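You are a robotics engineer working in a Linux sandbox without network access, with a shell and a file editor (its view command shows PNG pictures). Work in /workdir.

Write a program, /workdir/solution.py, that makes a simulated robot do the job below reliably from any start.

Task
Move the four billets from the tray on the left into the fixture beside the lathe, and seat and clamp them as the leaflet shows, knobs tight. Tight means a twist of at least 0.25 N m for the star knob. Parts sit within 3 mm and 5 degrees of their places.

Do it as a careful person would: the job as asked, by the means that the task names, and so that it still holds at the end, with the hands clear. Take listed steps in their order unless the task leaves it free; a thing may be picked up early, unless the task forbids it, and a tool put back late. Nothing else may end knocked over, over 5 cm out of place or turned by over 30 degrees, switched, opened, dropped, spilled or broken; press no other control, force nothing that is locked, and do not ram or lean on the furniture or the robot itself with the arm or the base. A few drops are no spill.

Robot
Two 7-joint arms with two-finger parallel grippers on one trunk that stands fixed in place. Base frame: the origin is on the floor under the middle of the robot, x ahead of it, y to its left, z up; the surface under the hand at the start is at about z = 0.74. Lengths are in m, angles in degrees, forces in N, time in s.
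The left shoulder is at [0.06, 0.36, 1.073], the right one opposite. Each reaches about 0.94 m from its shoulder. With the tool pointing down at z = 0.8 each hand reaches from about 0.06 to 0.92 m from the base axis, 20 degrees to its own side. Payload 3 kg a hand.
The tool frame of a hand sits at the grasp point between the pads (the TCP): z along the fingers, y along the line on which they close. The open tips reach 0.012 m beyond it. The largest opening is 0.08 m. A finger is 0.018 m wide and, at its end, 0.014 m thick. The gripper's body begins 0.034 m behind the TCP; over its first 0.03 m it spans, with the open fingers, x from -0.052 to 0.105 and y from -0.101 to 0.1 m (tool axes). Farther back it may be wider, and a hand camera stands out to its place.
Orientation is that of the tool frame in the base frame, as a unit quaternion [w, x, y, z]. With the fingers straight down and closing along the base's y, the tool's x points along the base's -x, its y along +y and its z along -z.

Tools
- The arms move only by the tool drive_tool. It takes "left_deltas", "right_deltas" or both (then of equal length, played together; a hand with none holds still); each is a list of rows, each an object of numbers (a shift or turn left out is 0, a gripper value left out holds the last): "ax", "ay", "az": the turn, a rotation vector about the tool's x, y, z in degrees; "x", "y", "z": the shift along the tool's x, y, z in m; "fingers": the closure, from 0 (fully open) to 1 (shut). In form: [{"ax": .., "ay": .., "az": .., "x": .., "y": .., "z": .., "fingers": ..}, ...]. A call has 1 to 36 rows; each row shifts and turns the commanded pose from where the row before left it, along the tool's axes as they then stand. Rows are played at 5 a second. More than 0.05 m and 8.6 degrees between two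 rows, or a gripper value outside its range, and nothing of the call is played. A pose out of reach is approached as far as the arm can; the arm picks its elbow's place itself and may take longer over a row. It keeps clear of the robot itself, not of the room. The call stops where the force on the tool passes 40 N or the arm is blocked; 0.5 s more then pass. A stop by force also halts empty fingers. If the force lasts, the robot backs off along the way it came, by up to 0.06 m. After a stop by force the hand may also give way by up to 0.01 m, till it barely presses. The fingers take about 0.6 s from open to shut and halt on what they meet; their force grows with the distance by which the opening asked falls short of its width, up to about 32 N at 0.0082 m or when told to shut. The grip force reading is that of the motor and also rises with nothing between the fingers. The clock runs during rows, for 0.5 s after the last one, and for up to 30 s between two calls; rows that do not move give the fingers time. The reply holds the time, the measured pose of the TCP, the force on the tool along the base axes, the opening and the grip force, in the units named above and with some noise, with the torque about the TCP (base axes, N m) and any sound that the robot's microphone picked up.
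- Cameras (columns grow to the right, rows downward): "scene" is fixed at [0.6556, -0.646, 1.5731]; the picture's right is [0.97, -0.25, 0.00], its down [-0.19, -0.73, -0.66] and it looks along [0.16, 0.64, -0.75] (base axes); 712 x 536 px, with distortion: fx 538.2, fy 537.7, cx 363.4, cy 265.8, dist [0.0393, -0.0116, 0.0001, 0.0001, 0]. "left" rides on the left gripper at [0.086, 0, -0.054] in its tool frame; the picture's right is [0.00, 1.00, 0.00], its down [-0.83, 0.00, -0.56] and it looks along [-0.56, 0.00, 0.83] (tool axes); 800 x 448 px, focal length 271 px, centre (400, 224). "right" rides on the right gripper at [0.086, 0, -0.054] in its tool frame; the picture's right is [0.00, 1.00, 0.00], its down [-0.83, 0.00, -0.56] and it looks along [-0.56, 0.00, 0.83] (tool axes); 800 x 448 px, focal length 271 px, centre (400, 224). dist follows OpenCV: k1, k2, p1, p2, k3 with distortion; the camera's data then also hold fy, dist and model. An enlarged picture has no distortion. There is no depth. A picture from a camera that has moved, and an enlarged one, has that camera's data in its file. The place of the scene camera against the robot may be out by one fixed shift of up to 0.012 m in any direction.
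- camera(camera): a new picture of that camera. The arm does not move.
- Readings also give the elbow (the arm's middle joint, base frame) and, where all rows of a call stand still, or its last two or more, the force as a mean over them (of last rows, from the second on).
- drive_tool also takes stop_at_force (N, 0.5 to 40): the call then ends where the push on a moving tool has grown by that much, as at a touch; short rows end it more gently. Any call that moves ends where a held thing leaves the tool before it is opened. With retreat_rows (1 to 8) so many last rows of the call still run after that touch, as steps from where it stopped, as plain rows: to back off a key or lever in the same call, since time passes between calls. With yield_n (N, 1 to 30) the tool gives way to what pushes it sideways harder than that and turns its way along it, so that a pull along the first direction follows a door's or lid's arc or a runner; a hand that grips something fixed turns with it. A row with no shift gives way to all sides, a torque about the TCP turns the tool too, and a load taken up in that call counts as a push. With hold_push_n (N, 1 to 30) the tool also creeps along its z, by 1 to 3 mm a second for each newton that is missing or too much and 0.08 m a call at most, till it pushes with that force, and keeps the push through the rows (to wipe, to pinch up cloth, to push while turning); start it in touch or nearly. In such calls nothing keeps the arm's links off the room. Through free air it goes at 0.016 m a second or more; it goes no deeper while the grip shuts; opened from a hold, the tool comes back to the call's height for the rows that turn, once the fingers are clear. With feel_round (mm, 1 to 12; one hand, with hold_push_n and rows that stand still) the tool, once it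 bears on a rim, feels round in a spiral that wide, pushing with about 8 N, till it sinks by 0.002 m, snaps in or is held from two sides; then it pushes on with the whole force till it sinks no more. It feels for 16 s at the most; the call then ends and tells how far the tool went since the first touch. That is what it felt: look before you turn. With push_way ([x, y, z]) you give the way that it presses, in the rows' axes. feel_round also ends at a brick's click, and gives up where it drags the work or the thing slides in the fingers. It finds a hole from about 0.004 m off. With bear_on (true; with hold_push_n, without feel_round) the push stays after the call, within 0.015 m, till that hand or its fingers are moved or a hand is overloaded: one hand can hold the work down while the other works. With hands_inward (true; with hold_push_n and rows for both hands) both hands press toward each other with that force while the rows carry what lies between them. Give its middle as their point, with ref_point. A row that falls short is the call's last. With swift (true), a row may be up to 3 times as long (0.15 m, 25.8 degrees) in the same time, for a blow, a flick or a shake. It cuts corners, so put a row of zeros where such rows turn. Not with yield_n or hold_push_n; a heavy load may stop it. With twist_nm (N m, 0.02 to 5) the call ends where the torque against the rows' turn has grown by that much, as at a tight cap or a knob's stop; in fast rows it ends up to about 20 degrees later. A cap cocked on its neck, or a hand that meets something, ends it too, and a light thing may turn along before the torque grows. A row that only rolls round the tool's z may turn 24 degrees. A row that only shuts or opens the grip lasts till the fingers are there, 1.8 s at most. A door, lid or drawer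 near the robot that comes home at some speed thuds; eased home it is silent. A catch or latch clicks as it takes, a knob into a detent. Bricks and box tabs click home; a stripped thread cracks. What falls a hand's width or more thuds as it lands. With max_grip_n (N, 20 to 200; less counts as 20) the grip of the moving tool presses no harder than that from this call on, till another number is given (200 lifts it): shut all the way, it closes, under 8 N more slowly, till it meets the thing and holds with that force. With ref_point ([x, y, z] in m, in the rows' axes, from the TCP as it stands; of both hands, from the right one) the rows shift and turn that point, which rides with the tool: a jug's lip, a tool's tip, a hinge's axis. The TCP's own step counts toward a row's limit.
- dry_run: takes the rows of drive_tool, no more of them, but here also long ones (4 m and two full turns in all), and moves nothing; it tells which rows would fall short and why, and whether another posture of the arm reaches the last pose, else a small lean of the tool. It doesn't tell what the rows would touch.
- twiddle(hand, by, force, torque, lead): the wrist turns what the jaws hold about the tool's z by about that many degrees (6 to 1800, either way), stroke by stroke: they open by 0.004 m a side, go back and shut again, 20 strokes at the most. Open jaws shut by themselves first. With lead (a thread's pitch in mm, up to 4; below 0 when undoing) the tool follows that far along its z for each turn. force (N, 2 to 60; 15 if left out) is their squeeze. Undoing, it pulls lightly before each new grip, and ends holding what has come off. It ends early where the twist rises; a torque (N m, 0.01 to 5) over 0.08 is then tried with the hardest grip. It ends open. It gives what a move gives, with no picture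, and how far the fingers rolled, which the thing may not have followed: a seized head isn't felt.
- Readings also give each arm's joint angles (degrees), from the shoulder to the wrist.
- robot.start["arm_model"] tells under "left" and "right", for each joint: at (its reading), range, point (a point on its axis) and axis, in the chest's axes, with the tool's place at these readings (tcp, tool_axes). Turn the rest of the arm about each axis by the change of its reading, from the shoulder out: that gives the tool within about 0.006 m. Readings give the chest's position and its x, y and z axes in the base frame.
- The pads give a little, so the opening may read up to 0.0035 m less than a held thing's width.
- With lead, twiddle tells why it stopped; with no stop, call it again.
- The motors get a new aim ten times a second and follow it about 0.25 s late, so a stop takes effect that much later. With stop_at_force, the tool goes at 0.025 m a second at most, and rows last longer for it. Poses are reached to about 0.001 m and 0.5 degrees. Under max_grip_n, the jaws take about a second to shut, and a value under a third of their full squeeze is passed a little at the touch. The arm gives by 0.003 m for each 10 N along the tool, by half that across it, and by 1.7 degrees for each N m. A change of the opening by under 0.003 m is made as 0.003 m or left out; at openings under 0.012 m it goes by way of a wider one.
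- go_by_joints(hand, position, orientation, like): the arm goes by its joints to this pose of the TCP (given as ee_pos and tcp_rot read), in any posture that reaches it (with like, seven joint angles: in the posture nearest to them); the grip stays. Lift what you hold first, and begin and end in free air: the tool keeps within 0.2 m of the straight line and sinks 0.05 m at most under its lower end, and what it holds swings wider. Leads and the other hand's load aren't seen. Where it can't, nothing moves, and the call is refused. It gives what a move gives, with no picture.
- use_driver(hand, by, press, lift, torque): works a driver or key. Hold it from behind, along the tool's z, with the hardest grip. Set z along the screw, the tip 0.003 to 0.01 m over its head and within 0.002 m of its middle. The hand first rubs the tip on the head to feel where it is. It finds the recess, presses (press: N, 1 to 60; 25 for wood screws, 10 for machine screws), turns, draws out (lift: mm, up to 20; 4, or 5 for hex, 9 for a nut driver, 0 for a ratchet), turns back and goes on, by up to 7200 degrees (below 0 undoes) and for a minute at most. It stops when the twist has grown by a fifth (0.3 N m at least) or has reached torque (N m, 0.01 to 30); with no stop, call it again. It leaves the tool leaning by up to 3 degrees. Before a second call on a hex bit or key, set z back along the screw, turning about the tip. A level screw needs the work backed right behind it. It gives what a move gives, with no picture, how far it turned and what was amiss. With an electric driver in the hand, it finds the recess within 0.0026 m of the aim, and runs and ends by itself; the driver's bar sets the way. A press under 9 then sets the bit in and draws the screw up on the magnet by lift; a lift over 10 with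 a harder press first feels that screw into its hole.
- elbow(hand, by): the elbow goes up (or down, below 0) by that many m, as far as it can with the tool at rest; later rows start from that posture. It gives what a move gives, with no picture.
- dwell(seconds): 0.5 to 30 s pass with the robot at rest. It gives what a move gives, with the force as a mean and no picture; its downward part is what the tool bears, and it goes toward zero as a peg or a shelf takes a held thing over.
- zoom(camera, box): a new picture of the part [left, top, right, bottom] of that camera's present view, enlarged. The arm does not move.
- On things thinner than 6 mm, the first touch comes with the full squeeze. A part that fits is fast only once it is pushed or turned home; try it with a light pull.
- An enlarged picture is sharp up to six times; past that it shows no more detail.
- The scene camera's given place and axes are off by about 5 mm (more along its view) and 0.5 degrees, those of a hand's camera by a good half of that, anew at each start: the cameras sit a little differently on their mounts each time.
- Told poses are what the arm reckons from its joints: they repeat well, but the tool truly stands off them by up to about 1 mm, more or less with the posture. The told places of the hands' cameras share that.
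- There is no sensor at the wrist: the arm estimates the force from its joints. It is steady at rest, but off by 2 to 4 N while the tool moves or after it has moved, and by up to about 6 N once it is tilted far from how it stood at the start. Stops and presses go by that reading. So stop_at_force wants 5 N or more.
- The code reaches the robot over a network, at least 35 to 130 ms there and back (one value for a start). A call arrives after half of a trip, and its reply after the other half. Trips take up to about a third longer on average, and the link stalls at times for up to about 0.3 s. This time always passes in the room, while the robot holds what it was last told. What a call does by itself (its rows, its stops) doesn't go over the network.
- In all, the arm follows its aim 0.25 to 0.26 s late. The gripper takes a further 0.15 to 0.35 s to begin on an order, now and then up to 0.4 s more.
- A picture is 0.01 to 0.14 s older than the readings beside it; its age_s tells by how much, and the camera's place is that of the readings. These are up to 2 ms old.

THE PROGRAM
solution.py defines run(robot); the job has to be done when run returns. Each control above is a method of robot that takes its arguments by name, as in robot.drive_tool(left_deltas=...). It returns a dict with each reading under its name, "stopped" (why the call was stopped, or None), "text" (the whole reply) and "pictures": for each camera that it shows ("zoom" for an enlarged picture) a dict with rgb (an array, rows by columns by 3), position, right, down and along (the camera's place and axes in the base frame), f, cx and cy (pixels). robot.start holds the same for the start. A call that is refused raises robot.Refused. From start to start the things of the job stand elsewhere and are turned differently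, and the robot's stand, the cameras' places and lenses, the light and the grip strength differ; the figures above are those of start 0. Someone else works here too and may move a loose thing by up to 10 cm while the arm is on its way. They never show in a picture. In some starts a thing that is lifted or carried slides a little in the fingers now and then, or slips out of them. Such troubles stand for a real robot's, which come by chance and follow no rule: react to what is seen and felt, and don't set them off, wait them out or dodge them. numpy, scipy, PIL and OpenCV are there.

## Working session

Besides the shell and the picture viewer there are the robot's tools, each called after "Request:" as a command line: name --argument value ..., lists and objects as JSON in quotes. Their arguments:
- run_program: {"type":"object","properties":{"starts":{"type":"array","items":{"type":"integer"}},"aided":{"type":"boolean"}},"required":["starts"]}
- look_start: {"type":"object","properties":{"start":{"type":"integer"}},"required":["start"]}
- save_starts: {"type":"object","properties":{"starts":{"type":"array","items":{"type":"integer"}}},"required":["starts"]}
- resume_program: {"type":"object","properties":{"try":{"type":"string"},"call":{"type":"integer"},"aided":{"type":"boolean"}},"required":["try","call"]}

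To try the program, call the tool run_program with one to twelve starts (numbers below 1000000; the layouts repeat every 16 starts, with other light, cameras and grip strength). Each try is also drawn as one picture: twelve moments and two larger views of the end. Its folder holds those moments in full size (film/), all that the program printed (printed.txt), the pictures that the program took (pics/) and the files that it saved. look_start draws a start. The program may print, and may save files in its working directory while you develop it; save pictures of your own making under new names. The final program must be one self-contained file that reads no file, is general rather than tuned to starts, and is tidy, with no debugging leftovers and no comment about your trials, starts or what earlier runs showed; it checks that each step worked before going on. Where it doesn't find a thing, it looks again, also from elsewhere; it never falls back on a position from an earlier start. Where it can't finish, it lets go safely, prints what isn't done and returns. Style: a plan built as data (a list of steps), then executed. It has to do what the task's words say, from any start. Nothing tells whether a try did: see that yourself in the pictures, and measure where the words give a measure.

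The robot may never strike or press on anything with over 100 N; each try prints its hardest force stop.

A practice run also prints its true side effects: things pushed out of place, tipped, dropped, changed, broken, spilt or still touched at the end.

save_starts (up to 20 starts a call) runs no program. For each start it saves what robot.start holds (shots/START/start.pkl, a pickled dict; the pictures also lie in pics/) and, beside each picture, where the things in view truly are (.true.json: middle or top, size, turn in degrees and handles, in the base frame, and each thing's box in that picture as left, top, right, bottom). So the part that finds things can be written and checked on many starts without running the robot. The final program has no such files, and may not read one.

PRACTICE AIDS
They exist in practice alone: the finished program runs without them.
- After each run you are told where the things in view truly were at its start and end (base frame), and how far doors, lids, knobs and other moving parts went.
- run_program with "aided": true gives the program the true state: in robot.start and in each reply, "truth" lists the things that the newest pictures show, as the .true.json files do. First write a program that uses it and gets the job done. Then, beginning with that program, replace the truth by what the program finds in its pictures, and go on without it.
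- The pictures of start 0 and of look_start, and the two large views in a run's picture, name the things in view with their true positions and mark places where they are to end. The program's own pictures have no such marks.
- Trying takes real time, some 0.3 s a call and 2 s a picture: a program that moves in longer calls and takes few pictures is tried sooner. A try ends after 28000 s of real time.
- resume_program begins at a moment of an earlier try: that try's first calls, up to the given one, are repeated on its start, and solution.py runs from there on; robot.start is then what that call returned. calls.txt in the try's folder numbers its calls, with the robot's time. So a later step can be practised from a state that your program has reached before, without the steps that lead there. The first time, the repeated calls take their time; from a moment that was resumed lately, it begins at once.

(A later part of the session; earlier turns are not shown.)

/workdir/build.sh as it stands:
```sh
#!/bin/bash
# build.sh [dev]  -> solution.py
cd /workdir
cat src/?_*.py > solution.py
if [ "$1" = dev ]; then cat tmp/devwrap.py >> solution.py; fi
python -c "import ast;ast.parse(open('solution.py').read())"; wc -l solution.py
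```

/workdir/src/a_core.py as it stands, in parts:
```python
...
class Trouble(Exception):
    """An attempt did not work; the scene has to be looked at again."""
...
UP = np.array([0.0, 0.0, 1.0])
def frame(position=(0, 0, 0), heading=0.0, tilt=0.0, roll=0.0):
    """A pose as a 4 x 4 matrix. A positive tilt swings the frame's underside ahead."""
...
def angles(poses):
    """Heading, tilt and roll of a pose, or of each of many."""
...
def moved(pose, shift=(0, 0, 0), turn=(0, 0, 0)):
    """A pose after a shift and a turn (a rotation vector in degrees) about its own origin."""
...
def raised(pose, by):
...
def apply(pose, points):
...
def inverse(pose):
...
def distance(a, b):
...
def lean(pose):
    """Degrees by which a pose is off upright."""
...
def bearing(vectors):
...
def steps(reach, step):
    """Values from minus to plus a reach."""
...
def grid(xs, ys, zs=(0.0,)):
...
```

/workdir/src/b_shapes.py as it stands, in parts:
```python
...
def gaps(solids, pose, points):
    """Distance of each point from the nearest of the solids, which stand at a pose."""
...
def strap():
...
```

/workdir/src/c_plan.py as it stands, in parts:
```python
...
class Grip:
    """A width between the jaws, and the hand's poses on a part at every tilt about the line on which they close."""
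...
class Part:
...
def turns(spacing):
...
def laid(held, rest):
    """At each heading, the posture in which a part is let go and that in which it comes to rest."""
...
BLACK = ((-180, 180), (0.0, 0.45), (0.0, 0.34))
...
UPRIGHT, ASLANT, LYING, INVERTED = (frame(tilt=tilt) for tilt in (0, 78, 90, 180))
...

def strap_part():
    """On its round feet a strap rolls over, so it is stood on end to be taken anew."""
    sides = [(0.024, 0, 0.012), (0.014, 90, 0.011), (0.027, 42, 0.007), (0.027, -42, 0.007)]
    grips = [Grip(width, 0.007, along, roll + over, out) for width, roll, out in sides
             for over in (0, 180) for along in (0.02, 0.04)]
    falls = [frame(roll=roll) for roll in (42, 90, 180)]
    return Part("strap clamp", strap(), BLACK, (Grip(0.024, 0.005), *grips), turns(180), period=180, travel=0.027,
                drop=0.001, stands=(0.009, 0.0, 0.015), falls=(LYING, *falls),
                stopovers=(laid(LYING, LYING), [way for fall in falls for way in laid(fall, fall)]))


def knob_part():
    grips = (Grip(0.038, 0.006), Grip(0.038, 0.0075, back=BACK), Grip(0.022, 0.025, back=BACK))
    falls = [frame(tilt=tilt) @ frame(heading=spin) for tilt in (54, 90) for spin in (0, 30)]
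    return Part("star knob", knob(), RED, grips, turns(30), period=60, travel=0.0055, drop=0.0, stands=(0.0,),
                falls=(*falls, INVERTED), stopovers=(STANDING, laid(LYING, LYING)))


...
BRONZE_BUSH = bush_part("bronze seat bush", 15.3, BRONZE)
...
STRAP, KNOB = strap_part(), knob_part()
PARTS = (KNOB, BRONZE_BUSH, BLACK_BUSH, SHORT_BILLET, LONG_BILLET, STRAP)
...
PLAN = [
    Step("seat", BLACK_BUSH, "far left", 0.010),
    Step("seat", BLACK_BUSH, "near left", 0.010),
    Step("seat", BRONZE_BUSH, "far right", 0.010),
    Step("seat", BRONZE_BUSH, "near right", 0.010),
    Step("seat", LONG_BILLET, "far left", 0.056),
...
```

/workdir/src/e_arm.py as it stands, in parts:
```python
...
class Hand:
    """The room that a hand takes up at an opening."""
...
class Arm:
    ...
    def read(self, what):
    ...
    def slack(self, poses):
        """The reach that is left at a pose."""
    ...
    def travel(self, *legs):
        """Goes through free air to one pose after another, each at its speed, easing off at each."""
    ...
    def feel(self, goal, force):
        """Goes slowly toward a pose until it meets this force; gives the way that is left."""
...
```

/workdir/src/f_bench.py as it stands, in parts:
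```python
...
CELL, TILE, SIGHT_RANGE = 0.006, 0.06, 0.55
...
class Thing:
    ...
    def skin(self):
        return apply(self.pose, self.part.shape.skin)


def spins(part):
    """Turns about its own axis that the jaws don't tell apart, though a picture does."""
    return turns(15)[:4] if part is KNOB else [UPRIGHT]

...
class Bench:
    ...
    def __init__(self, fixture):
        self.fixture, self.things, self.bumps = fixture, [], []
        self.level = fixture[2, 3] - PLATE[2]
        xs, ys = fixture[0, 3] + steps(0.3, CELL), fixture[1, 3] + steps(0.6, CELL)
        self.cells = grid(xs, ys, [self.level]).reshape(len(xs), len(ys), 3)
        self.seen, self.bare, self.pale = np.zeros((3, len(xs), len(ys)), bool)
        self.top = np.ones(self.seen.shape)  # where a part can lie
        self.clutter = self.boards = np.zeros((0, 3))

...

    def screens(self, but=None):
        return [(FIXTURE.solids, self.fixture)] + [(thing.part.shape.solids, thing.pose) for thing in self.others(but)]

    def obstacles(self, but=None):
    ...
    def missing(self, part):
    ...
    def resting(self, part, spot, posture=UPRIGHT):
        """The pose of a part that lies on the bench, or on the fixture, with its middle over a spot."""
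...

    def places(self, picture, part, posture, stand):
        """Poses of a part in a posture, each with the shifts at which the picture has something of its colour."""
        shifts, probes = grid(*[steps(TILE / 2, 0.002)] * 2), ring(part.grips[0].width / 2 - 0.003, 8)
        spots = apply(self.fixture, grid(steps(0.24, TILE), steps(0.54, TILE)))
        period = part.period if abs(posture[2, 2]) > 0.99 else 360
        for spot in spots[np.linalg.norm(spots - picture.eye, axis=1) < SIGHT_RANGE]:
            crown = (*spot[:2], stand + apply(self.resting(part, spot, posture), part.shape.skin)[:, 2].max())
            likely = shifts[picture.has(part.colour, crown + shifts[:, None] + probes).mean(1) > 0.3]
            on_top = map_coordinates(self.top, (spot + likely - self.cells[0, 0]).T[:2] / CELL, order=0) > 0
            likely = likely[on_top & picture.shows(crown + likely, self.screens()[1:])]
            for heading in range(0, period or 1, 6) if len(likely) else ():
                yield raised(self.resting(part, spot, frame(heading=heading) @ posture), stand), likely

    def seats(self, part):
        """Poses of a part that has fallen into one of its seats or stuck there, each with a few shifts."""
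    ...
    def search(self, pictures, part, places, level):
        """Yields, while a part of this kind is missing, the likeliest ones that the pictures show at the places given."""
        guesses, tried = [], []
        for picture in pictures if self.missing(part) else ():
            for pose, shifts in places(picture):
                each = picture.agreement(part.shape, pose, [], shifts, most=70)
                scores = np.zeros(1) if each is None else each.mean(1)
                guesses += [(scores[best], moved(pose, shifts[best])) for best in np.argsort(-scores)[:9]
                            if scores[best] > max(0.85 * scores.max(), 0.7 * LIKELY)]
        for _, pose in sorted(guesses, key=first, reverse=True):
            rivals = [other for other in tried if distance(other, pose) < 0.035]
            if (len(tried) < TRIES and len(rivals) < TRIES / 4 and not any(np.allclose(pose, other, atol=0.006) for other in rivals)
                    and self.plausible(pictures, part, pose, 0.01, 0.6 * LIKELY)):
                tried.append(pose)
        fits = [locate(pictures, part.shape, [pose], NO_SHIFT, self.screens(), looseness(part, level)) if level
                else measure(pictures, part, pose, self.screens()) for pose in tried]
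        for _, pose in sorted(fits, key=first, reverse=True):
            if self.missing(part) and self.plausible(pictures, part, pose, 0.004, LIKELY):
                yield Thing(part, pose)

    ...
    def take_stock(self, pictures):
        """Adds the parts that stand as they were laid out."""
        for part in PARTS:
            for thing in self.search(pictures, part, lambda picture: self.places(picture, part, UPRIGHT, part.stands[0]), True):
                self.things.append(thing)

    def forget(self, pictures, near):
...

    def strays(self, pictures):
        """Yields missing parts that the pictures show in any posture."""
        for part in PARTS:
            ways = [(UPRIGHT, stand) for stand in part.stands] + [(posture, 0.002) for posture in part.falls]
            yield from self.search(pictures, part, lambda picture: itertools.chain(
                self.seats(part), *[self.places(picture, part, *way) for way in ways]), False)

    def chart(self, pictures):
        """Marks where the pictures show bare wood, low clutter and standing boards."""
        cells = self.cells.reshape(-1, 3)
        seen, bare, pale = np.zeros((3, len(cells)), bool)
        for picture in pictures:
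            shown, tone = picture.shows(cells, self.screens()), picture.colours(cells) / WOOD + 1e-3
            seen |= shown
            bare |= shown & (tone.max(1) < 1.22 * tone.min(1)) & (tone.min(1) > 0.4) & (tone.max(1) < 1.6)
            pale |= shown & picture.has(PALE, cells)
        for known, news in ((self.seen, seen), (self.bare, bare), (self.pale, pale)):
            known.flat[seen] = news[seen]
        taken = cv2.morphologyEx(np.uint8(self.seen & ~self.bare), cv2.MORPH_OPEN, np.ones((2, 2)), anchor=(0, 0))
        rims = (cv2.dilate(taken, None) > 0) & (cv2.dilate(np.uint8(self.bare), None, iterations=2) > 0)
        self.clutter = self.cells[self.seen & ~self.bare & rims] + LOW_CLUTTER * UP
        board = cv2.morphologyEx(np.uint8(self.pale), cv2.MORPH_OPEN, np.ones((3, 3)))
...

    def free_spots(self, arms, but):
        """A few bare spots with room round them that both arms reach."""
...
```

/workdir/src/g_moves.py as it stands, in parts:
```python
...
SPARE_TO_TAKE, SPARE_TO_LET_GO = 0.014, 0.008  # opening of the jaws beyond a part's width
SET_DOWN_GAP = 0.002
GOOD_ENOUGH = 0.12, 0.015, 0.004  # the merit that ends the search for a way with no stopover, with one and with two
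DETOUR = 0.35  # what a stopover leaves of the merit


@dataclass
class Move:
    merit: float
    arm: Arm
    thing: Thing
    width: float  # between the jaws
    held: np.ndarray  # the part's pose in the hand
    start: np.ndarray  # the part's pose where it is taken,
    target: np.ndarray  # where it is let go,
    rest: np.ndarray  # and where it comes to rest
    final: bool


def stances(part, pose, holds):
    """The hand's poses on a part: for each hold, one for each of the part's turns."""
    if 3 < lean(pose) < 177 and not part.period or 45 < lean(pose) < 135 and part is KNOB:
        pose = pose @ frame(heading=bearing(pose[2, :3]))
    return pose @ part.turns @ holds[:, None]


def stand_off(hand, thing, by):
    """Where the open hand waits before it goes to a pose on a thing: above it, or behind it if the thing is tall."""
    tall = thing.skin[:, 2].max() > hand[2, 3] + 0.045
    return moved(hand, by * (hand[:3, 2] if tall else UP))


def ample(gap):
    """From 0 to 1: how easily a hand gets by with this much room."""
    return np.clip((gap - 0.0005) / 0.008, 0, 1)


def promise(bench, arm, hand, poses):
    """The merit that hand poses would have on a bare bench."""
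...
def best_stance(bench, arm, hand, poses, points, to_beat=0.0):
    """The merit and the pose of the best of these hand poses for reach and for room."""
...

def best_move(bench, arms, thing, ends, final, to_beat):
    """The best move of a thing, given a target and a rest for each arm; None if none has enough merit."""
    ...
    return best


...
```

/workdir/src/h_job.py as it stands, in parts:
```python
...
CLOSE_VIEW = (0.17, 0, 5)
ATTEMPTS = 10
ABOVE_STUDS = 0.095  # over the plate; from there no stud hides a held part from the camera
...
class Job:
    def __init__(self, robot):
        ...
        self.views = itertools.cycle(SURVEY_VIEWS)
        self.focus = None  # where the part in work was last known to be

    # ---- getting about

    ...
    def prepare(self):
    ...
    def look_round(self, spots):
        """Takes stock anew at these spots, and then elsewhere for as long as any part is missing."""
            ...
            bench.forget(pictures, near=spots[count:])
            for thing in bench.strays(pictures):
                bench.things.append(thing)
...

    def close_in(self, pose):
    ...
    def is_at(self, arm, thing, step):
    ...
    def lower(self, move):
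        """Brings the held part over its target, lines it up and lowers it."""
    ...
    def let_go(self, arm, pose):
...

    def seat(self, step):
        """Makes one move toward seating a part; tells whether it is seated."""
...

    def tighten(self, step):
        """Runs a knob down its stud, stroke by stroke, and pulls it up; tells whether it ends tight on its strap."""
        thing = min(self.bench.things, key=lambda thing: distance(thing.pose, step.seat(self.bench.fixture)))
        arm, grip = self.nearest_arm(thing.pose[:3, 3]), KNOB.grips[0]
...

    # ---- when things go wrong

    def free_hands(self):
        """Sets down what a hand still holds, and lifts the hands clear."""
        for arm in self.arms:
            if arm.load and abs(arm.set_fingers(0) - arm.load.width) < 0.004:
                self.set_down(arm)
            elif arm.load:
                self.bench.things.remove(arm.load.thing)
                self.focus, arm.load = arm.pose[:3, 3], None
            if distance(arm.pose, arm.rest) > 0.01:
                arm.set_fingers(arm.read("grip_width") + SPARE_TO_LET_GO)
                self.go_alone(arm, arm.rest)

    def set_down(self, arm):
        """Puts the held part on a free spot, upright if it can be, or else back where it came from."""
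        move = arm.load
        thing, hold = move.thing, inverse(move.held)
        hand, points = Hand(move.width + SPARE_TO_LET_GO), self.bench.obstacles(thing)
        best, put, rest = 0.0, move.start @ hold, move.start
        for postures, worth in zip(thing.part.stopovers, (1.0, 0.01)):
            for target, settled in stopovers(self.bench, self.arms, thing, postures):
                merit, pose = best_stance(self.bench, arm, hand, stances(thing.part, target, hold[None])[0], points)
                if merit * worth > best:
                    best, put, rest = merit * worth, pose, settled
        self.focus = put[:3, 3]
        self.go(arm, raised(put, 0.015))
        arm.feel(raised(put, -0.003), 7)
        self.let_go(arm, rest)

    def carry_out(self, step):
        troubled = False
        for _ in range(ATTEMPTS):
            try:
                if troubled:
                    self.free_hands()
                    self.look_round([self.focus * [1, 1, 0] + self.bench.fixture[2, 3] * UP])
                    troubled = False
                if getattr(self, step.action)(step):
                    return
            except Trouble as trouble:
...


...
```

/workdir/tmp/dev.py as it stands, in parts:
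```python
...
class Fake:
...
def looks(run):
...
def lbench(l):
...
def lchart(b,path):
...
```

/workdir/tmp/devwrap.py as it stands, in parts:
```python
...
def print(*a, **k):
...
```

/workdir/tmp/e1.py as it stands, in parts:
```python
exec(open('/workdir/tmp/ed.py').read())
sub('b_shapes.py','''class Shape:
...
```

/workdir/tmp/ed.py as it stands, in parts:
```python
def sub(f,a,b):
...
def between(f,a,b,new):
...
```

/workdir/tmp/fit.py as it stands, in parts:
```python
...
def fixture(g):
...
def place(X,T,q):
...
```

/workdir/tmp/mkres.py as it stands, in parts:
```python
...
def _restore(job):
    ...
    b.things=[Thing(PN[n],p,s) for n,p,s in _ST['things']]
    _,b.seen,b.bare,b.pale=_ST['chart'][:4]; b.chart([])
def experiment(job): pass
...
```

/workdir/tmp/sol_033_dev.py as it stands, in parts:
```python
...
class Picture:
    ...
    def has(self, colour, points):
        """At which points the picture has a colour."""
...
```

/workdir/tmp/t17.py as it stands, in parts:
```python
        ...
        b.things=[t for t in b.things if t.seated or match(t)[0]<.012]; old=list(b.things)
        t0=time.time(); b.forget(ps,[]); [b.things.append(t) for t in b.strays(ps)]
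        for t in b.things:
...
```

View /workdir/tmp/a.png

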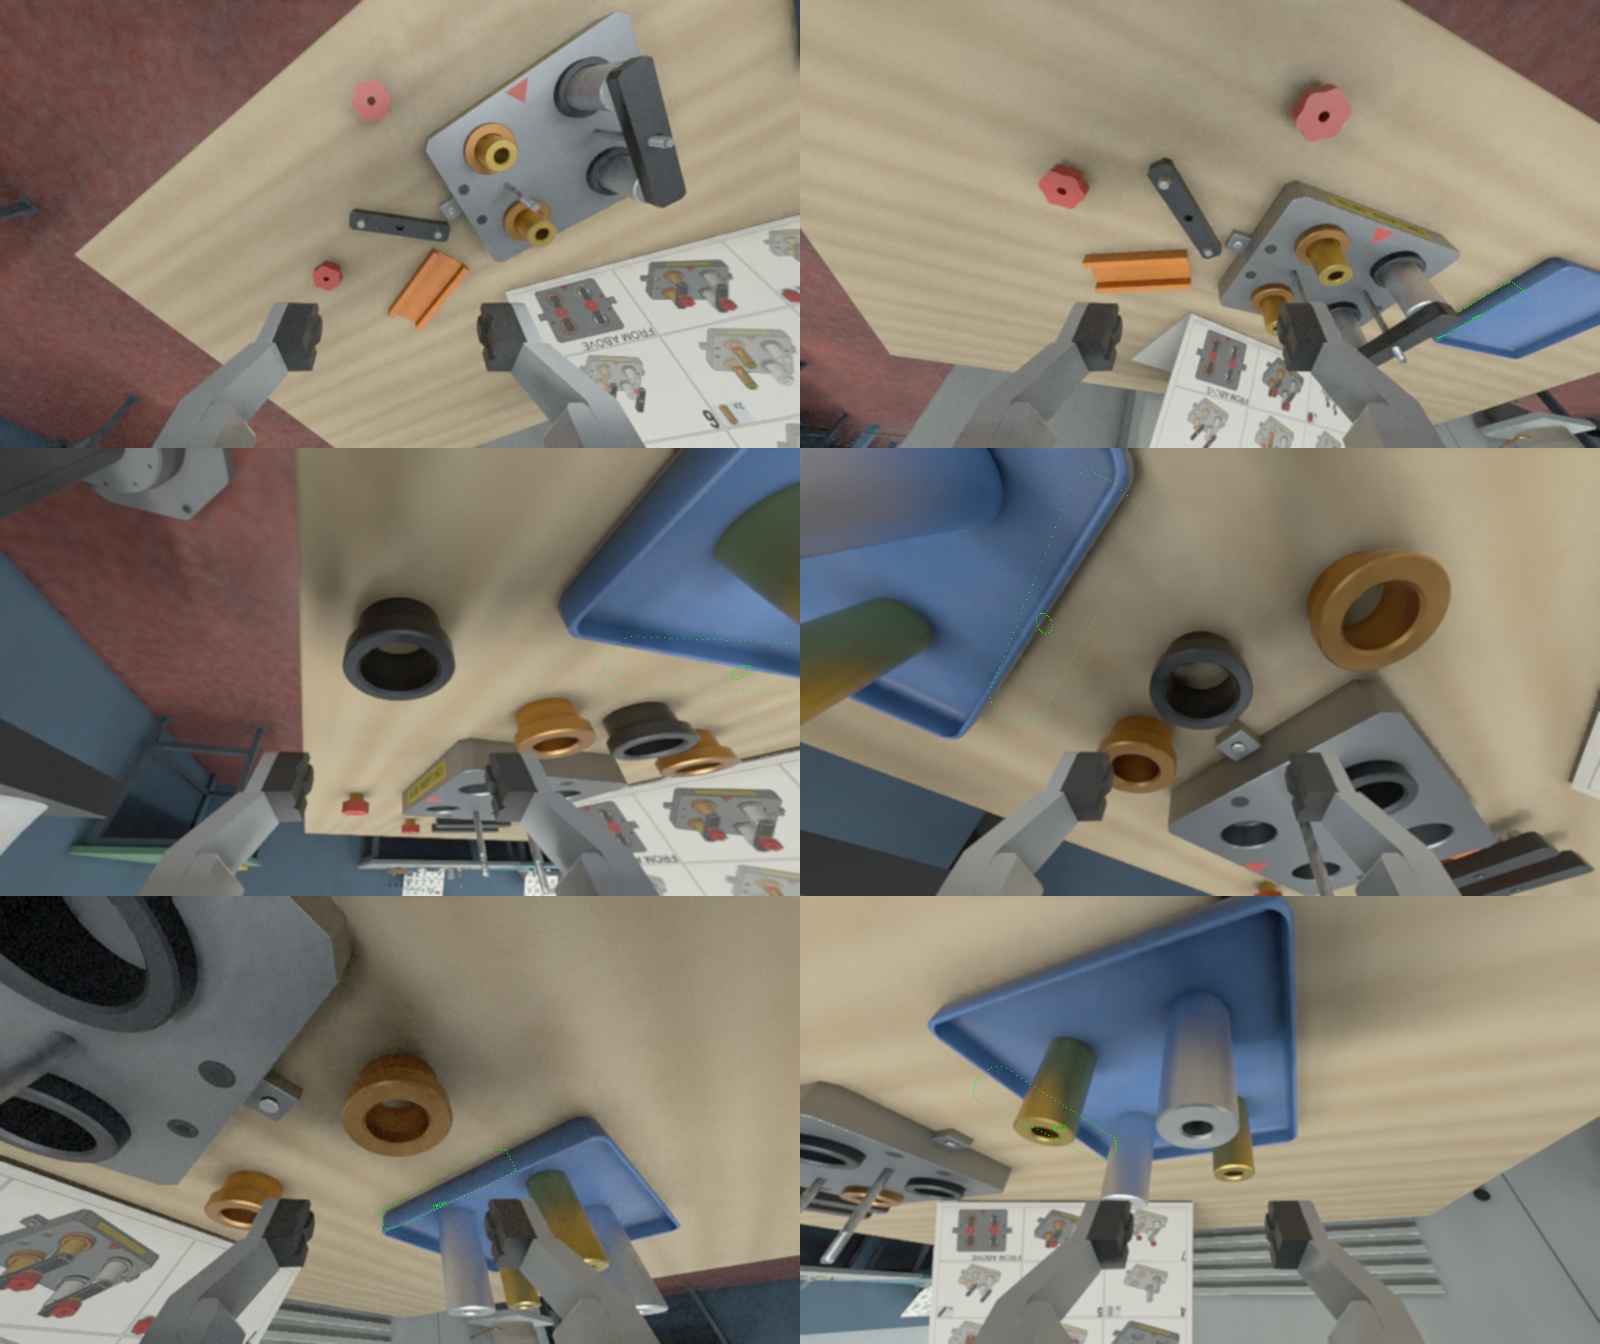

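```bash
cd /workdir && python --version && cp -r src tmp/src_037pre && python - <<'EOF'
exec(open('/workdir/tmp/ed.py').read())
# ---- bench: search near the spot
sub('f_bench.py','''        self.seen, self.bare, self.pale = np.zeros((3, len(xs), len(ys)), bool)
''','''        self.tiles = apply(fixture, grid(steps(0.24, TILE), steps(0.54, TILE)))
        self.seen, self.bare, self.pale = np.zeros((3, len(xs), len(ys)), bool)
''')
sub('f_bench.py','def places(self, picture, part, posture, stand):','def places(self, picture, part, spots, posture, stand):')
sub('f_bench.py','''        spots = apply(self.fixture, grid(steps(0.24, TILE), steps(0.54, TILE)))
''','')
sub('f_bench.py','''            for thing in self.search(pictures, part, lambda picture: self.places(picture, part, UPRIGHT, part.stands[0]), True):
                self.things.append(thing)
''','''            places = [self.places(picture, part, self.tiles, UPRIGHT, part.stands[0]) for picture in pictures]
            for thing in self.search(pictures, part, places, level=True):
                self.things.append(thing)
''')
between('f_bench.py','    def strays(','    def chart(','''    def strays(self, pictures, spot):
        """Yields missing parts that the pictures show round a spot, in any posture."""
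        spots = self.tiles[abs(self.tiles - spot).max(1) < 0.25]
        for part in PARTS:
            ways = [(UPRIGHT, stand) for stand in part.stands] + [(posture, 0.002) for posture in part.falls]
            places = [itertools.chain(self.seats(part), *[self.places(picture, part, spots, *way) for way in ways])
                      for picture in pictures]
            yield from self.search(pictures, part, places, level=False)

''')
sub('f_bench.py','''        """Yields, while a part of this kind is missing, the likeliest ones that the pictures show at the places given."""
        guesses, tried = [], []
        for picture in pictures if self.missing(part) else ():
            for pose, shifts in places(picture):
''','''        """Yields, while a part of this kind is missing, the likeliest ones that each picture shows at its places."""
        guesses, tried = [], []
        for picture, candidates in zip(pictures, places) if self.missing(part) else ():
            for pose, shifts in candidates:
''')
sub('f_bench.py','''    def screens(self, but=None):''','''    def loose(self, part):
        return [thing for thing in self.things if thing.part is part and not thing.seated]

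    def nearest(self, pose):
        return min(self.things, key=lambda thing: distance(thing.pose, pose))

    def screens(self, but=None):''')
sub('f_bench.py','''        return apply(self.pose, self.part.shape.skin)

''','''        return apply(self.pose, self.part.shape.skin)

    def gap(self, points):
        return gaps(self.part.shape.solids, self.pose, points).min(initial=np.inf)

''')
sub('h_job.py','bench.strays(pictures):','bench.strays(pictures, spot):')

# ---- plan: strap grips and stopovers
between('c_plan.py','def strap_part():','def knob_part():','''def strap_part():
    sides = [(0.024, 0, 0.012), (0.014, 90, 0.011), (0.027, 42, 0.007), (0.027, -42, 0.007)]
    grips = [Grip(0.024, 0.005, along) for along in (0.0, 0.02, 0.04)]
    grips += [Grip(width, 0.007, along, roll + over, out) for width, roll, out in sides
              for over in (0, 180) for along in (0.02, 0.04)]
    falls = [frame(roll=roll) for roll in (42, 90, 180)]
    stopovers = (laid(UPRIGHT, UPRIGHT) + laid(LYING, LYING), [way for fall in falls for way in laid(fall, fall)])
    return Part("strap clamp", strap(), BLACK, tuple(grips), turns(180), period=180, travel=0.027, drop=0.001,
                stands=(0.009, 0.0, 0.015), falls=(LYING, *falls), stopovers=stopovers)


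''')

# ---- moves
between('g_moves.py','DETOUR = 0.35','def stances(','''DETOUR = 0.35  # what a stopover leaves of the merit
EASY_REACH = 0.85  # level distance from a shoulder
HOOK = frame(tilt=-15) @ frame((-0.053, 0, 0.014))  # a strap's pose from the mouth of the bore that its foot is in


@dataclass
class Goal:
    arm: Arm
    target: np.ndarray  # the part's pose where it is let go,
    rest: np.ndarray  # and where it comes to rest
    final: bool  # whether that is its seat
    pull: np.ndarray  # the way by which it is drawn on from there instead, as a hook


@dataclass
class Move(Goal):
    merit: float
    thing: Thing
    width: float  # between the jaws
    held: np.ndarray  # the part's pose in the hand,
    start: np.ndarray  # and where it is taken


def merit_of(move):
    return move.merit if move else 0.0


def swept(points, way):
    """Where points are to something that moves along a way."""
    return np.vstack([points - way * share for share in np.linspace(0, 1, int(np.linalg.norm(way) / 0.012) + 1)])


''')
between('g_moves.py','def best_move(',None,'''def best_move(bench, thing, goals, to_beat=0.0):
    """The best move of a thing to any of these goals; None if none has enough merit."""
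    part, best = thing.part, None
    without = bench.obstacles(thing)
    everything = np.vstack([without, thing.skin])
    for goal in goals:
        arm, beside = goal.arm, swept(without, goal.pull)
        for grip in part.grips[:1] if goal.final else part.grips:
            picks, puts = stances(part, thing.pose, grip.holds), stances(part, goal.target, grip.holds)
            taking, leaving = Hand(grip.width + SPARE_TO_TAKE), Hand(grip.width + SPARE_TO_LET_GO)
            bounds = promise(bench, arm, taking, picks).max(1) * promise(bench, arm, leaving, puts).max(1)
            for index in np.argsort(-bounds):
                if bounds[index] <= to_beat:
                    break
                take, pick = best_stance(bench, arm, taking, picks[index], everything, to_beat)
                leave, put = best_stance(bench, arm, leaving, puts[index], beside, to_beat / take) if take > to_beat else (0, None)
                if take * leave > to_beat:
                    held, to_beat = inverse(grip.holds[index]), take * leave
                    best = Move(arm, put @ held, goal.rest, goal.final, goal.pull, to_beat, thing, grip.width, held, pick @ held)
    return best


def stopovers(bench, arms, thing, postures):
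    """Yields, for each place on the bench from which a thing may be taken anew, the goals of the arms."""
    points = np.vstack([bench.obstacles(thing), bench.clutter])
    for spot, (held, free) in itertools.product(bench.free_spots(arms, thing), postures):
        target, rest = raised(bench.resting(thing.part, spot, held), SET_DOWN_GAP), bench.resting(thing.part, spot, free)
        if Thing(thing.part, rest).gap(points) > 0.005:
            yield [Goal(arm, target, rest, False, np.zeros(3)) for arm in arms]


def hooks(bench, arms, thing):
    """Yields goals from which a strap, with a foot in the bore of a bush, can draw that bush into reach."""
    mouth = np.r_[thing.pose[:2, 3], thing.skin[:, 2].max()]
    clutter = bench.clutter[np.linalg.norm(bench.clutter - mouth, axis=1) > 0.04]
    arm = min(arms, key=lambda arm: np.linalg.norm(mouth - arm.shoulder))
    excess = np.linalg.norm((mouth - arm.shoulder)[:2]) - EASY_REACH
    for swing in steps(45, 15) if thing.part.shape.bore and abs(thing.pose[2, 2]) > 0.95 and excess > 0.02 else ():
        outward = frame(mouth, bearing(mouth - arm.shoulder) + swing)
        pull = -outward[:3, 0] * excess / np.cos(np.radians(swing))
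        points = swept(np.vstack([bench.obstacles(thing), clutter]), pull)
        if min(thing.gap(points), Thing(STRAP, outward @ HOOK).gap(points)) > 0.003:
            yield Goal(arm, outward @ HOOK, outward @ HOOK, False, pull)


def next_move(bench, arms, things, goals, stops=2, to_beat=0.0):
    """The move that brings one of these things to a goal, or else the first move of a way there; None if there is none."""
    best = max((best_move(bench, thing, goals, to_beat) for thing in things), key=merit_of, default=None)
    for later_stops, thing in itertools.product(range(stops), things):
        if best and (best.merit > GOOD_ENOUGH[later_stops] or later_stops and lean(best.start) < 30):
            break
        for stopover in stopovers(bench, arms, thing, thing.part.stopovers[later_stops]):
            bar = max(merit_of(best), to_beat) / DETOUR
            if move := best_move(bench, thing, stopover, bar / DETOUR ** later_stops):
                laid_out, thing.pose = thing.pose, move.rest
                move.merit *= DETOUR * merit_of(next_move(bench, arms, [thing], goals, later_stops, bar / move.merit))
                thing.pose = laid_out
                best = max(best, move, key=merit_of)
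                if best is move and move.merit > GOOD_ENOUGH[later_stops + 1]:
                    break
    return best


def move_aside(bench, arms, things):
    """A move to a stopover for the first of these things that has one; None if none has."""
    moves = (best_move(bench, thing, itertools.chain(*stopovers(bench, arms, thing, postures)))
             for thing in things for postures in thing.part.stopovers)
    return next(filter(None, moves), None)
''')

# ---- job
sub('h_job.py','''        self.focus = None  # where the part in work was last known to be
''','''        self.focus = None  # where the part in work was last known to be
        self.done = 0  # steps of the plan
''')
between('h_job.py','    def seat(self, step):','    def tighten(','''    def shift(self, move):
        """Makes a move; tells whether its thing was there to be taken."""
        if not self.take(move):
            return False
        self.lower(move)
        if move.pull.any():
            self.draw_in(move)
        else:
            self.let_go(move.arm, move.rest)
        return True

    def seat(self, step):
        """Makes one move toward seating a part; tells whether it is seated."""
        part, seat = step.part, step.seat(self.bench.fixture)
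        loose = self.bench.loose(part)
        if not loose:
            raise Trouble(f"no {part.name} is to be seen")
        thing = min(loose, key=lambda thing: thing.gap(seat[None, :3, 3]))
        if distance(thing.pose, seat) < 0.004:
            thing.seated = self.is_at(self.close_in(seat), thing, step)
            if thing.seated:
                return True
        goals = [Goal(arm, raised(step.seat(arm.fixture), part.drop), step.seat(arm.fixture), True, np.zeros(3)) for arm in self.arms]
        move = next_move(self.bench, self.arms, [thing] if thing.gap(seat[None, :3, 3]) < 0.05 else loose, goals)
        if not move:
            self.make_way(thing)
        elif self.shift(move) and move.final:
            move.thing.seated = self.is_at(move.arm, move.thing, step)
            return move.thing.seated
        return False

''')
sub('h_job.py','thing = min(self.bench.things, key=lambda thing: distance(thing.pose, step.seat(self.bench.fixture)))','thing = self.bench.nearest(step.seat(self.bench.fixture))')
sub('h_job.py','''    # ---- when things go wrong

''','''    # ---- when things go wrong

    def make_way(self, thing):
        """Does something about a part that no hand can bring to its place."""
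        bench = self.bench
        goals = list(hooks(bench, self.arms, thing))
        if move := goals and next_move(bench, self.arms, bench.loose(STRAP), goals, stops=1):
            self.shift(move)
            return
        clamped = any(other.seated for other in bench.things if other.part is KNOB)
        known, bench.things = bench.things, [other for other in bench.things if other.seated and clamped]
        blocked, bench.things = move_aside(bench, self.arms, [thing]), known
        if not (blocked and self.dig_out(thing, clamped)):
            bench.bumps.clear()
            bench.things.remove(thing)
            raise Trouble(f"no hand can bring a {thing.part.name} to its place")

    def draw_in(self, move):
        """Pulls the bush that the held strap is hooked into, puts the strap down and looks where the bush is now."""
        arm, thing = move.arm, self.bench.nearest(move.target @ inverse(HOOK))
        arm.feel(moved(arm.pose, move.pull), 15)
        thing.pose = moved(thing.pose, move.pull)
        self.focus = thing.pose[:3, 3]
        arm.travel((raised(arm.pose, 0.03), 0.04))
        self.set_down(arm)
        self.look_round([thing.pose[:3, 3]])

    def dig_out(self, thing, clamped):
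        """Sets a part aside, and before it what is in the way: its loose neighbours, then what was seated last."""
        for _ in range(ATTEMPTS):
            others = sorted((other for other in self.bench.others(thing) if not other.seated and thing.gap(other.skin) < 0.06),
                            key=lambda other: thing.gap(other.skin))
            if self.done and not clamped:
                others.append(self.bench.nearest(PLAN[self.done - 1].seat(self.bench.fixture)))
            move = move_aside(self.bench, self.arms, [thing, *others])
            if not move:
                break
            self.done, move.thing.seated = self.done - move.thing.seated, False
            if self.shift(move) and move.thing is thing:
                return True
        return False

''')
between('h_job.py','        for postures, worth in zip(','        self.focus = put[:3, 3]','''        for postures, worth in zip(thing.part.stopovers, (1.0, 0.01)):
            for goal, _ in stopovers(self.bench, self.arms, thing, postures):
                merit, pose = best_stance(self.bench, arm, hand, stances(thing.part, goal.target, hold[None])[0], points)
                if merit * worth > best:
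                    best, put, rest = merit * worth, pose, goal.rest
''')
between('h_job.py','    def carry_out(',None,'''    def carry_out(self):
        """Works through the plan; after any trouble it frees the hands and looks round before it tries again."""
        attempts, troubled = [0] * len(PLAN), False
        while self.done < len(PLAN):
            step = PLAN[self.done]
            attempts[self.done] += 1
            if attempts[self.done] > ATTEMPTS:
                raise Trouble(f"could not {step}")
            try:
                if troubled:
                    self.free_hands()
                    self.look_round([self.focus * [1, 1, 0] + self.bench.fixture[2, 3] * UP])
                    troubled = False
                if getattr(self, step.action)(step):
                    self.done += 1
                    print(f"done: {step}")
            except Trouble as trouble:
                print(f"{step}: {trouble}")
                troubled = True


def run(robot):
    job = Job(robot)
    try:
        job.prepare()
        job.carry_out()
    except (Trouble, robot.Refused) as trouble:
        print(f"Stopping: {trouble}")
        print("Not done: " + "; ".join(map(str, PLAN[job.done:])))
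    for _ in range(3):
        try:
            job.free_hands()
            return
        except (Trouble, robot.Refused) as trouble:
            print(f"The hands are not clear yet: {trouble}")
''')
sub('h_job.py','ATTEMPTS = 10','ATTEMPTS = 12')
EOF
sed -i 's/b.strays(ps)/b.strays(ps,ps[-1].eye+ps[-1].told[:3,2]*(ps[-1].eye[2]-.77)\/-ps[-1].told[2,2])/' tmp/t17.py tmp/t19.py
timeout 500 python tmp/t10.py 0 3 9 13; cat tmp/t12.py
```

```text
Python 3.13.15
0 12 r0.08/18 l0.44/2 l*0.09/0 r0.29/10 l0.06/-44 l0.51/22 l0.82/0 l*0.20/0 r0.68/10 l0.68/12 r0.07/8 r0.05/0 r0.72/8 r0.81/0 rows 1443 11 s
3 12 r0.08/18 l0.44/0 r0.30/10 l0.07/28 l0.52/22 l0.83/0 l*0.20/0 r0.68/10 l0.69/12 r0.07/8 r0.05/0 l0.72/8 r0.81/0 rows 1445 11 s
9 12 r0.08/18 l0.48/0 r0.18/14 l0.12/24 l0.51/22 l0.82/0 l*0.20/0 r0.68/10 l0.69/12 r0.07/8 r0.05/0 r0.71/8 r0.81/0 rows 1350 9 s
13 12 r0.08/18 l0.49/0 r0.21/14 l0.07/-44 l0.51/22 l0.82/0 l*0.20/0 r0.68/10 l0.68/12 r0.06/8 r0.03/24 r0.72/8 r0.81/0 rows 1398 12 s
# righting plans for fallen parts at random places
exec(open('/workdir/tmp/t10.py').read().split("if __name__")[0])
rng=np.random.default_rng(int(sys.argv[1]))
for step in [PLAN[i] for i in map(int,sys.argv[2].split(','))]:
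  for posture in step.part.falls:
    for k in range(int(sys.argv[3])):
        job=setup(rng.choice([0,1,3,6,9,12])); b=job.bench; job.w=0
        for s in PLAN[:PLAN.index(step)]:
            if s.action=='seat':
                t=next(t for t in b.things if t.part is s.part and not t.seated); t.pose=s.seat(b.fixture); t.seated=True
        loose=[t for t in b.things if t.part is step.part and not t.seated]
        th=loose[0]
        for t in loose[1:]: b.things.remove(t)
        while True:
            spot=th.pose[:3,3]+[*rng.normal(0,.035,2),0]
            pose=b.resting(th.part,spot,frame(heading=rng.uniform(0,360))@posture)
            if b.gap(th.part.shape,raised(pose,.004),np.vstack([b.obstacles(th),b.clutter]))>0.002 and pose[2,3]<.83: break
        th.pose=pose; out=[]; take=job.take
        def tk(m):
            job.w=m.width; pick=m.start@inverse(m.held); put=m.target@inverse(m.held)
            out.append(f"{m.arm.name[0]}{'' if m.final else '*'}{m.merit:.2f} w{m.width*1000:.0f} {angles(pick)[1]:.0f}>{angles(put)[1]:.0f};")
            return take(m)
        job.take=tk; t=time.time()
        try:
            for k in range(5):
                if job.seat(step): break
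            else: out.append('LOOP')
        except Trouble as e: out.append(f'<{e}>')
        print(step.place,step.part.name[:11],f'lean {lean(posture):.0f}',spot[:2].round(2),f'h{bearing(pose[:3,2]):.0f}',*out,f'{time.time()-t:.0f}s',flush=True)
```

```bash
cd /workdir && grep -n -E "MOVE|##|stock|996|  on" runs/027_start77/trace.txt | cut -c1-190 | head -40; ls runs/027_start77
```

```text
3:[32 63s 124r] stock False missing []
16:[32 63s 135r] MOVE left black seat bush final 0.07 w52 lean 0>0 pick [628.5 168.  769.2] [-75.  18.   0.] sl 225 put [828.1   0.2 785.9] [ 0. 18.  0.] sl 4
17:[35 95s 156r]   on 0.80 [629.  168.3 767.8] [-75.  -0.   0.] err [-0.   0.3 -0.2] ttilt 0
22:[54 123s 187r]   on 0.71 [828.2   0.4 780.2] [0.  0.2 0. ] err [0.3 0.4 0.2] ttilt 0
24:[54 123s 187r] ## done: seat the far left black seat bush (score 0.71)
25:[54 123s 187r] MOVE left black seat bush final 0.49 w52 lean 0>0 pick [802.7 166.  769.6] [-75.   0.   0.] sl 33 put [732.1   0.2 785.9] [-45.   0.   0.] sl 40
26:[57 130s 192r]   on 0.77 [802.7 165.8 768. ] [-75.   0.   0.] err [-0.3 -0.2 -0. ] ttilt 0
31:[77 157s 218r]   on 0.71 [732.1   0.2 780.3] [0.  0.2 0.2] err [0.1 0.2 0.3] ttilt 0
33:[77 157s 218r] ## done: seat the near left black seat bush (score 0.71)
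34:[77 157s 219r] MOVE right bronze seat bush final 0.13 w52 lean 0>0 pick [715.3 135.8 769.5] [45. 14.  0.] sl 22 put [ 828.3 -100.   784.5] [15. 14.  0.] sl 35
35:[81 173s 228r]   on 0.79 [715.9 135.8 767.5] [45.  0.  0.] err [-0.1  0.8 -0.5] ttilt 0
40:[103 203s 261r]   on 0.81 [828.2 -99.8 779.7] [-0.  -0.4 -0. ] err [ 0.1  0.2 -0.3] ttilt 0
42:[103 203s 261r] ## done: seat the far right bronze seat bush (score 0.81)
43:[103 203s 263r] MOVE left bronze seat bush final 0.07 w52 lean 0>0 pick [912.4 181.6 769.2] [-165.  -44.    0.] sl 16 put [732.1 -99.8 785.9] [-180.  -44.    0.] sl 69
44:[108 223s 276r] ## seat the near right bronze seat bush: the bronze seat bush is not where it should be (score 0.05)
45:[115 241s 290r] stock True missing []
55:[115 241s 291r] ## seat the near right bronze seat bush: no hand can bring a bronze seat bush to its place (score 0.05)
56:[121 256s 302r] stock True missing []
66:[121 256s 303r] ## seat the near right bronze seat bush: no hand can bring a bronze seat bush to its place (score 0.05)
67:[127 274s 316r] stock True missing []
77:[127 274s 317r] ## seat the near right bronze seat bush: no hand can bring a bronze seat bush to its place (score 0.05)
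78:[133 288s 327r] stock True missing []
88:[133 288s 329r] ## seat the near right bronze seat bush: no hand can bring a bronze seat bush to its place (score 0.05)
89:[139 305s 340r] stock True missing []
99:[139 305s 342r] ## seat the near right bronze seat bush: no hand can bring a bronze seat bush to its place (score 0.05)
100:[145 320s 353r] stock True missing []
110:[145 320s 354r] ## seat the near right bronze seat bush: no hand can bring a bronze seat bush to its place (score 0.05)
111:[151 334s 366r] stock True missing []
121:[151 334s 367r] ## seat the near right bronze seat bush: no hand can bring a bronze seat bush to its place (score 0.05)
122:[157 352s 381r] stock True missing []
132:[157 352s 382r] ## seat the near right bronze seat bush: no hand can bring a bronze seat bush to its place (score 0.05)
133:[163 366s 393r] stock True missing []
143:[163 366s 394r] ## seat the near right bronze seat bush: no hand can bring a bronze seat bush to its place (score 0.05)
144:[163 366s 394r] ## Stopping: could not seat the near right bronze seat bush (score 0.05)
145:[163 366s 394r] ## Not done: seat the near right bronze seat bush; seat the far left long aluminium billet; seat the near left long aluminium billet; seat the far right short brass bille
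calls.txt
chart.pkl
film
film.png
looks.pkl
model.pkl
pics
printed.txt
solution.py
trace.txt
```

```bash
cd /workdir && sed -i "s/^    _,b.seen,b.bare,b.pale=_ST\['chart'\]\[:4\]; b.chart(\[\])/&\n    n=sum(t.seated for t in b.things); job.done=n+(n>11)/" tmp/mkres.py && cat > tmp/t24.py <<'EOF'
# offline rake plan
exec(open('/workdir/tmp/dev.py').read())
run='027_start77'; L=looks(run); l=L[max(L)]; b=lbench(l); lchart(b,run)
st=pickle.load(open('/workdir/shots/13/start.pkl','rb')); job=Job(Fake(st)); job.bench=b
th=b.loose(BRONZE_BUSH)[0]; print(th.pose[:3,3])
for t in b.things: print(t.part.name,t.pose[:3,3].round(3).tolist(),t.seated)
t=time.time(); goals=list(hooks(b,job.arms,th)); print([(round(angles(g.target)[0]),g.pull.round(3).tolist()) for g in goals])
for k in range(2):
    m=next_move(b,job.arms,b.loose(STRAP),goals,stops=1)
    pick,put=m.start@inverse(m.held),m.target@inverse(m.held)
    print(m.arm.name,m.merit,m.pull,'pick',pick[:3,3]*1000,angles(pick),'put',put[:3,3]*1000,angles(put),m.arm.slack(put),'target',m.target[:3,3]*1000,angles(m.target),'hold',inverse(m.held)[:3,3]*1000,time.time()-t)
    m.thing.pose=m.rest
EOF
python tmp/t24.py
```

```text
[1.   0.21 0.76]
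star knob [0.599, -0.216, 0.767] False
star knob [0.715, -0.411, 0.765] False
bronze seat bush [0.828, -0.1, 0.78] True
black seat bush [0.828, 0.0, 0.78] True
black seat bush [0.732, 0.0, 0.78] True
short brass billet [0.691, 0.282, 0.805] False
short brass billet [0.756, 0.387, 0.805] False
long aluminium billet [0.775, 0.302, 0.819] False
long aluminium billet [0.671, 0.367, 0.818] False
strap clamp [0.893, -0.295, 0.77] False
strap clamp [0.856, -0.354, 0.77] False
bronze seat bush [1.0, 0.206, 0.764] False
[(-54, [-0.084, 0.117, 0.0]), (-39, [-0.091, 0.075, 0.0]), (-24, [-0.096, 0.044, 0.0]), (-9, [-0.101, 0.017, 0.0]), (6, [-0.105, -0.01, -0.0]), (21, [-0.11, -0.042, -0.0]), (36, [-0.117, -0.084, -0.0])]
right 0.042237062931861545 [0. 0. 0.] pick [ 822.32 -332.92  775.1 ] [148.14   0.     0.  ] put [640.35 -69.5  764.36] [45.  0.  0.] 0.1492996851367464 target [612.07 -97.78 759.36] [45.  0.  0.] hold [40.  0.  5.] 0.5931806564331055
left 0.16213487354074485 [-0.1   0.02  0.  ] pick [ 583.78 -126.06  762.36] [-135.  -38.    0.] put [915.79 219.4  806.64] [170.66 -23.     0.  ] 0.005445226253772306 target [952.64 213.34 791.46] [170.66  15.     0.  ] hold [40.  0.  5.] 0.7751965522766113
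```

```bash
cd /workdir && cat > tmp/x5.py <<'EOF'
# look round at the focus, then go on with the plan until STOP steps are done
def experiment(job):
    del PLAN[STOP:]
    job.look_round([np.array(FOCUS)])
EOF
python tmp/mkres.py 027_start77 108 tmp/x5.py && echo "STOP,FOCUS=4,(.912,.18,.77)" >> solution.py
```

```text
1552 solution.py
```

Request:
resume_program --try "027_start77" --call 108 --aided true

```text
start 77: the program ran to its end; ended at 960 s after 172 calls; force stops 0; side effects: none; picture: runs/037_start77/film.png
truly, at the start (base frame, m): black seat bush middle [0.629, 0.168, 0.754], turned -119.0 degrees; long aluminium billet middle [0.671, 0.366, 0.781], turned -77.0 degrees; black seat bush middle [0.803, 0.166, 0.754], turned -103.0 degrees; long aluminium billet middle [0.775, 0.301, 0.781], turned -77.0 degrees; strap clamp middle [0.894, -0.295, 0.759], turned -122.0 degrees; bronze seat bush middle [0.716, 0.135, 0.754], turned -70.0 degrees; short brass billet middle [0.691, 0.282, 0.775], turned -77.0 degrees; bronze seat bush middle [0.912, 0.181, 0.754], turned -115.0 degrees; short brass billet middle [0.755, 0.385, 0.775], turned -77.0 degrees; strap clamp middle [0.857, -0.354, 0.759], turned -122.0 degrees; star knob middle [0.599, -0.216, 0.753], turned -66.0 degrees; star knob middle [0.715, -0.411, 0.753], turned -52.0 degrees; strap rest middle [0.876, -0.324, 0.748], turned -122.0 degrees; blue billet tray middle [0.723, 0.334, 0.75], turned -77.0 degrees
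truly, at the end (base frame, m): black seat bush middle [0.828, 0.0, 0.766], turned -44.0 degrees; black seat bush middle [0.732, 0.0, 0.766], turned -73.0 degrees; long aluminium billet middle [0.775, 0.301, 0.781], turned -77.0 degrees; strap clamp middle [0.894, -0.295, 0.759], turned -122.0 degrees; bronze seat bush middle [0.828, -0.1, 0.766], turned -100.0 degrees; bronze seat bush middle [0.732, -0.1, 0.766], turned -107.0 degrees; strap clamp middle [0.611, 0.156, 0.75], turned -135.0 degrees; star knob middle [0.599, -0.216, 0.753], turned -66.0 degrees; star knob middle [0.715, -0.411, 0.753], turned -52.0 degrees; blue billet tray middle [0.723, 0.334, 0.75], turned -77.0 degrees
calls 172 pics 54 sim 960s real 1267s cpu 487s mem 207
```

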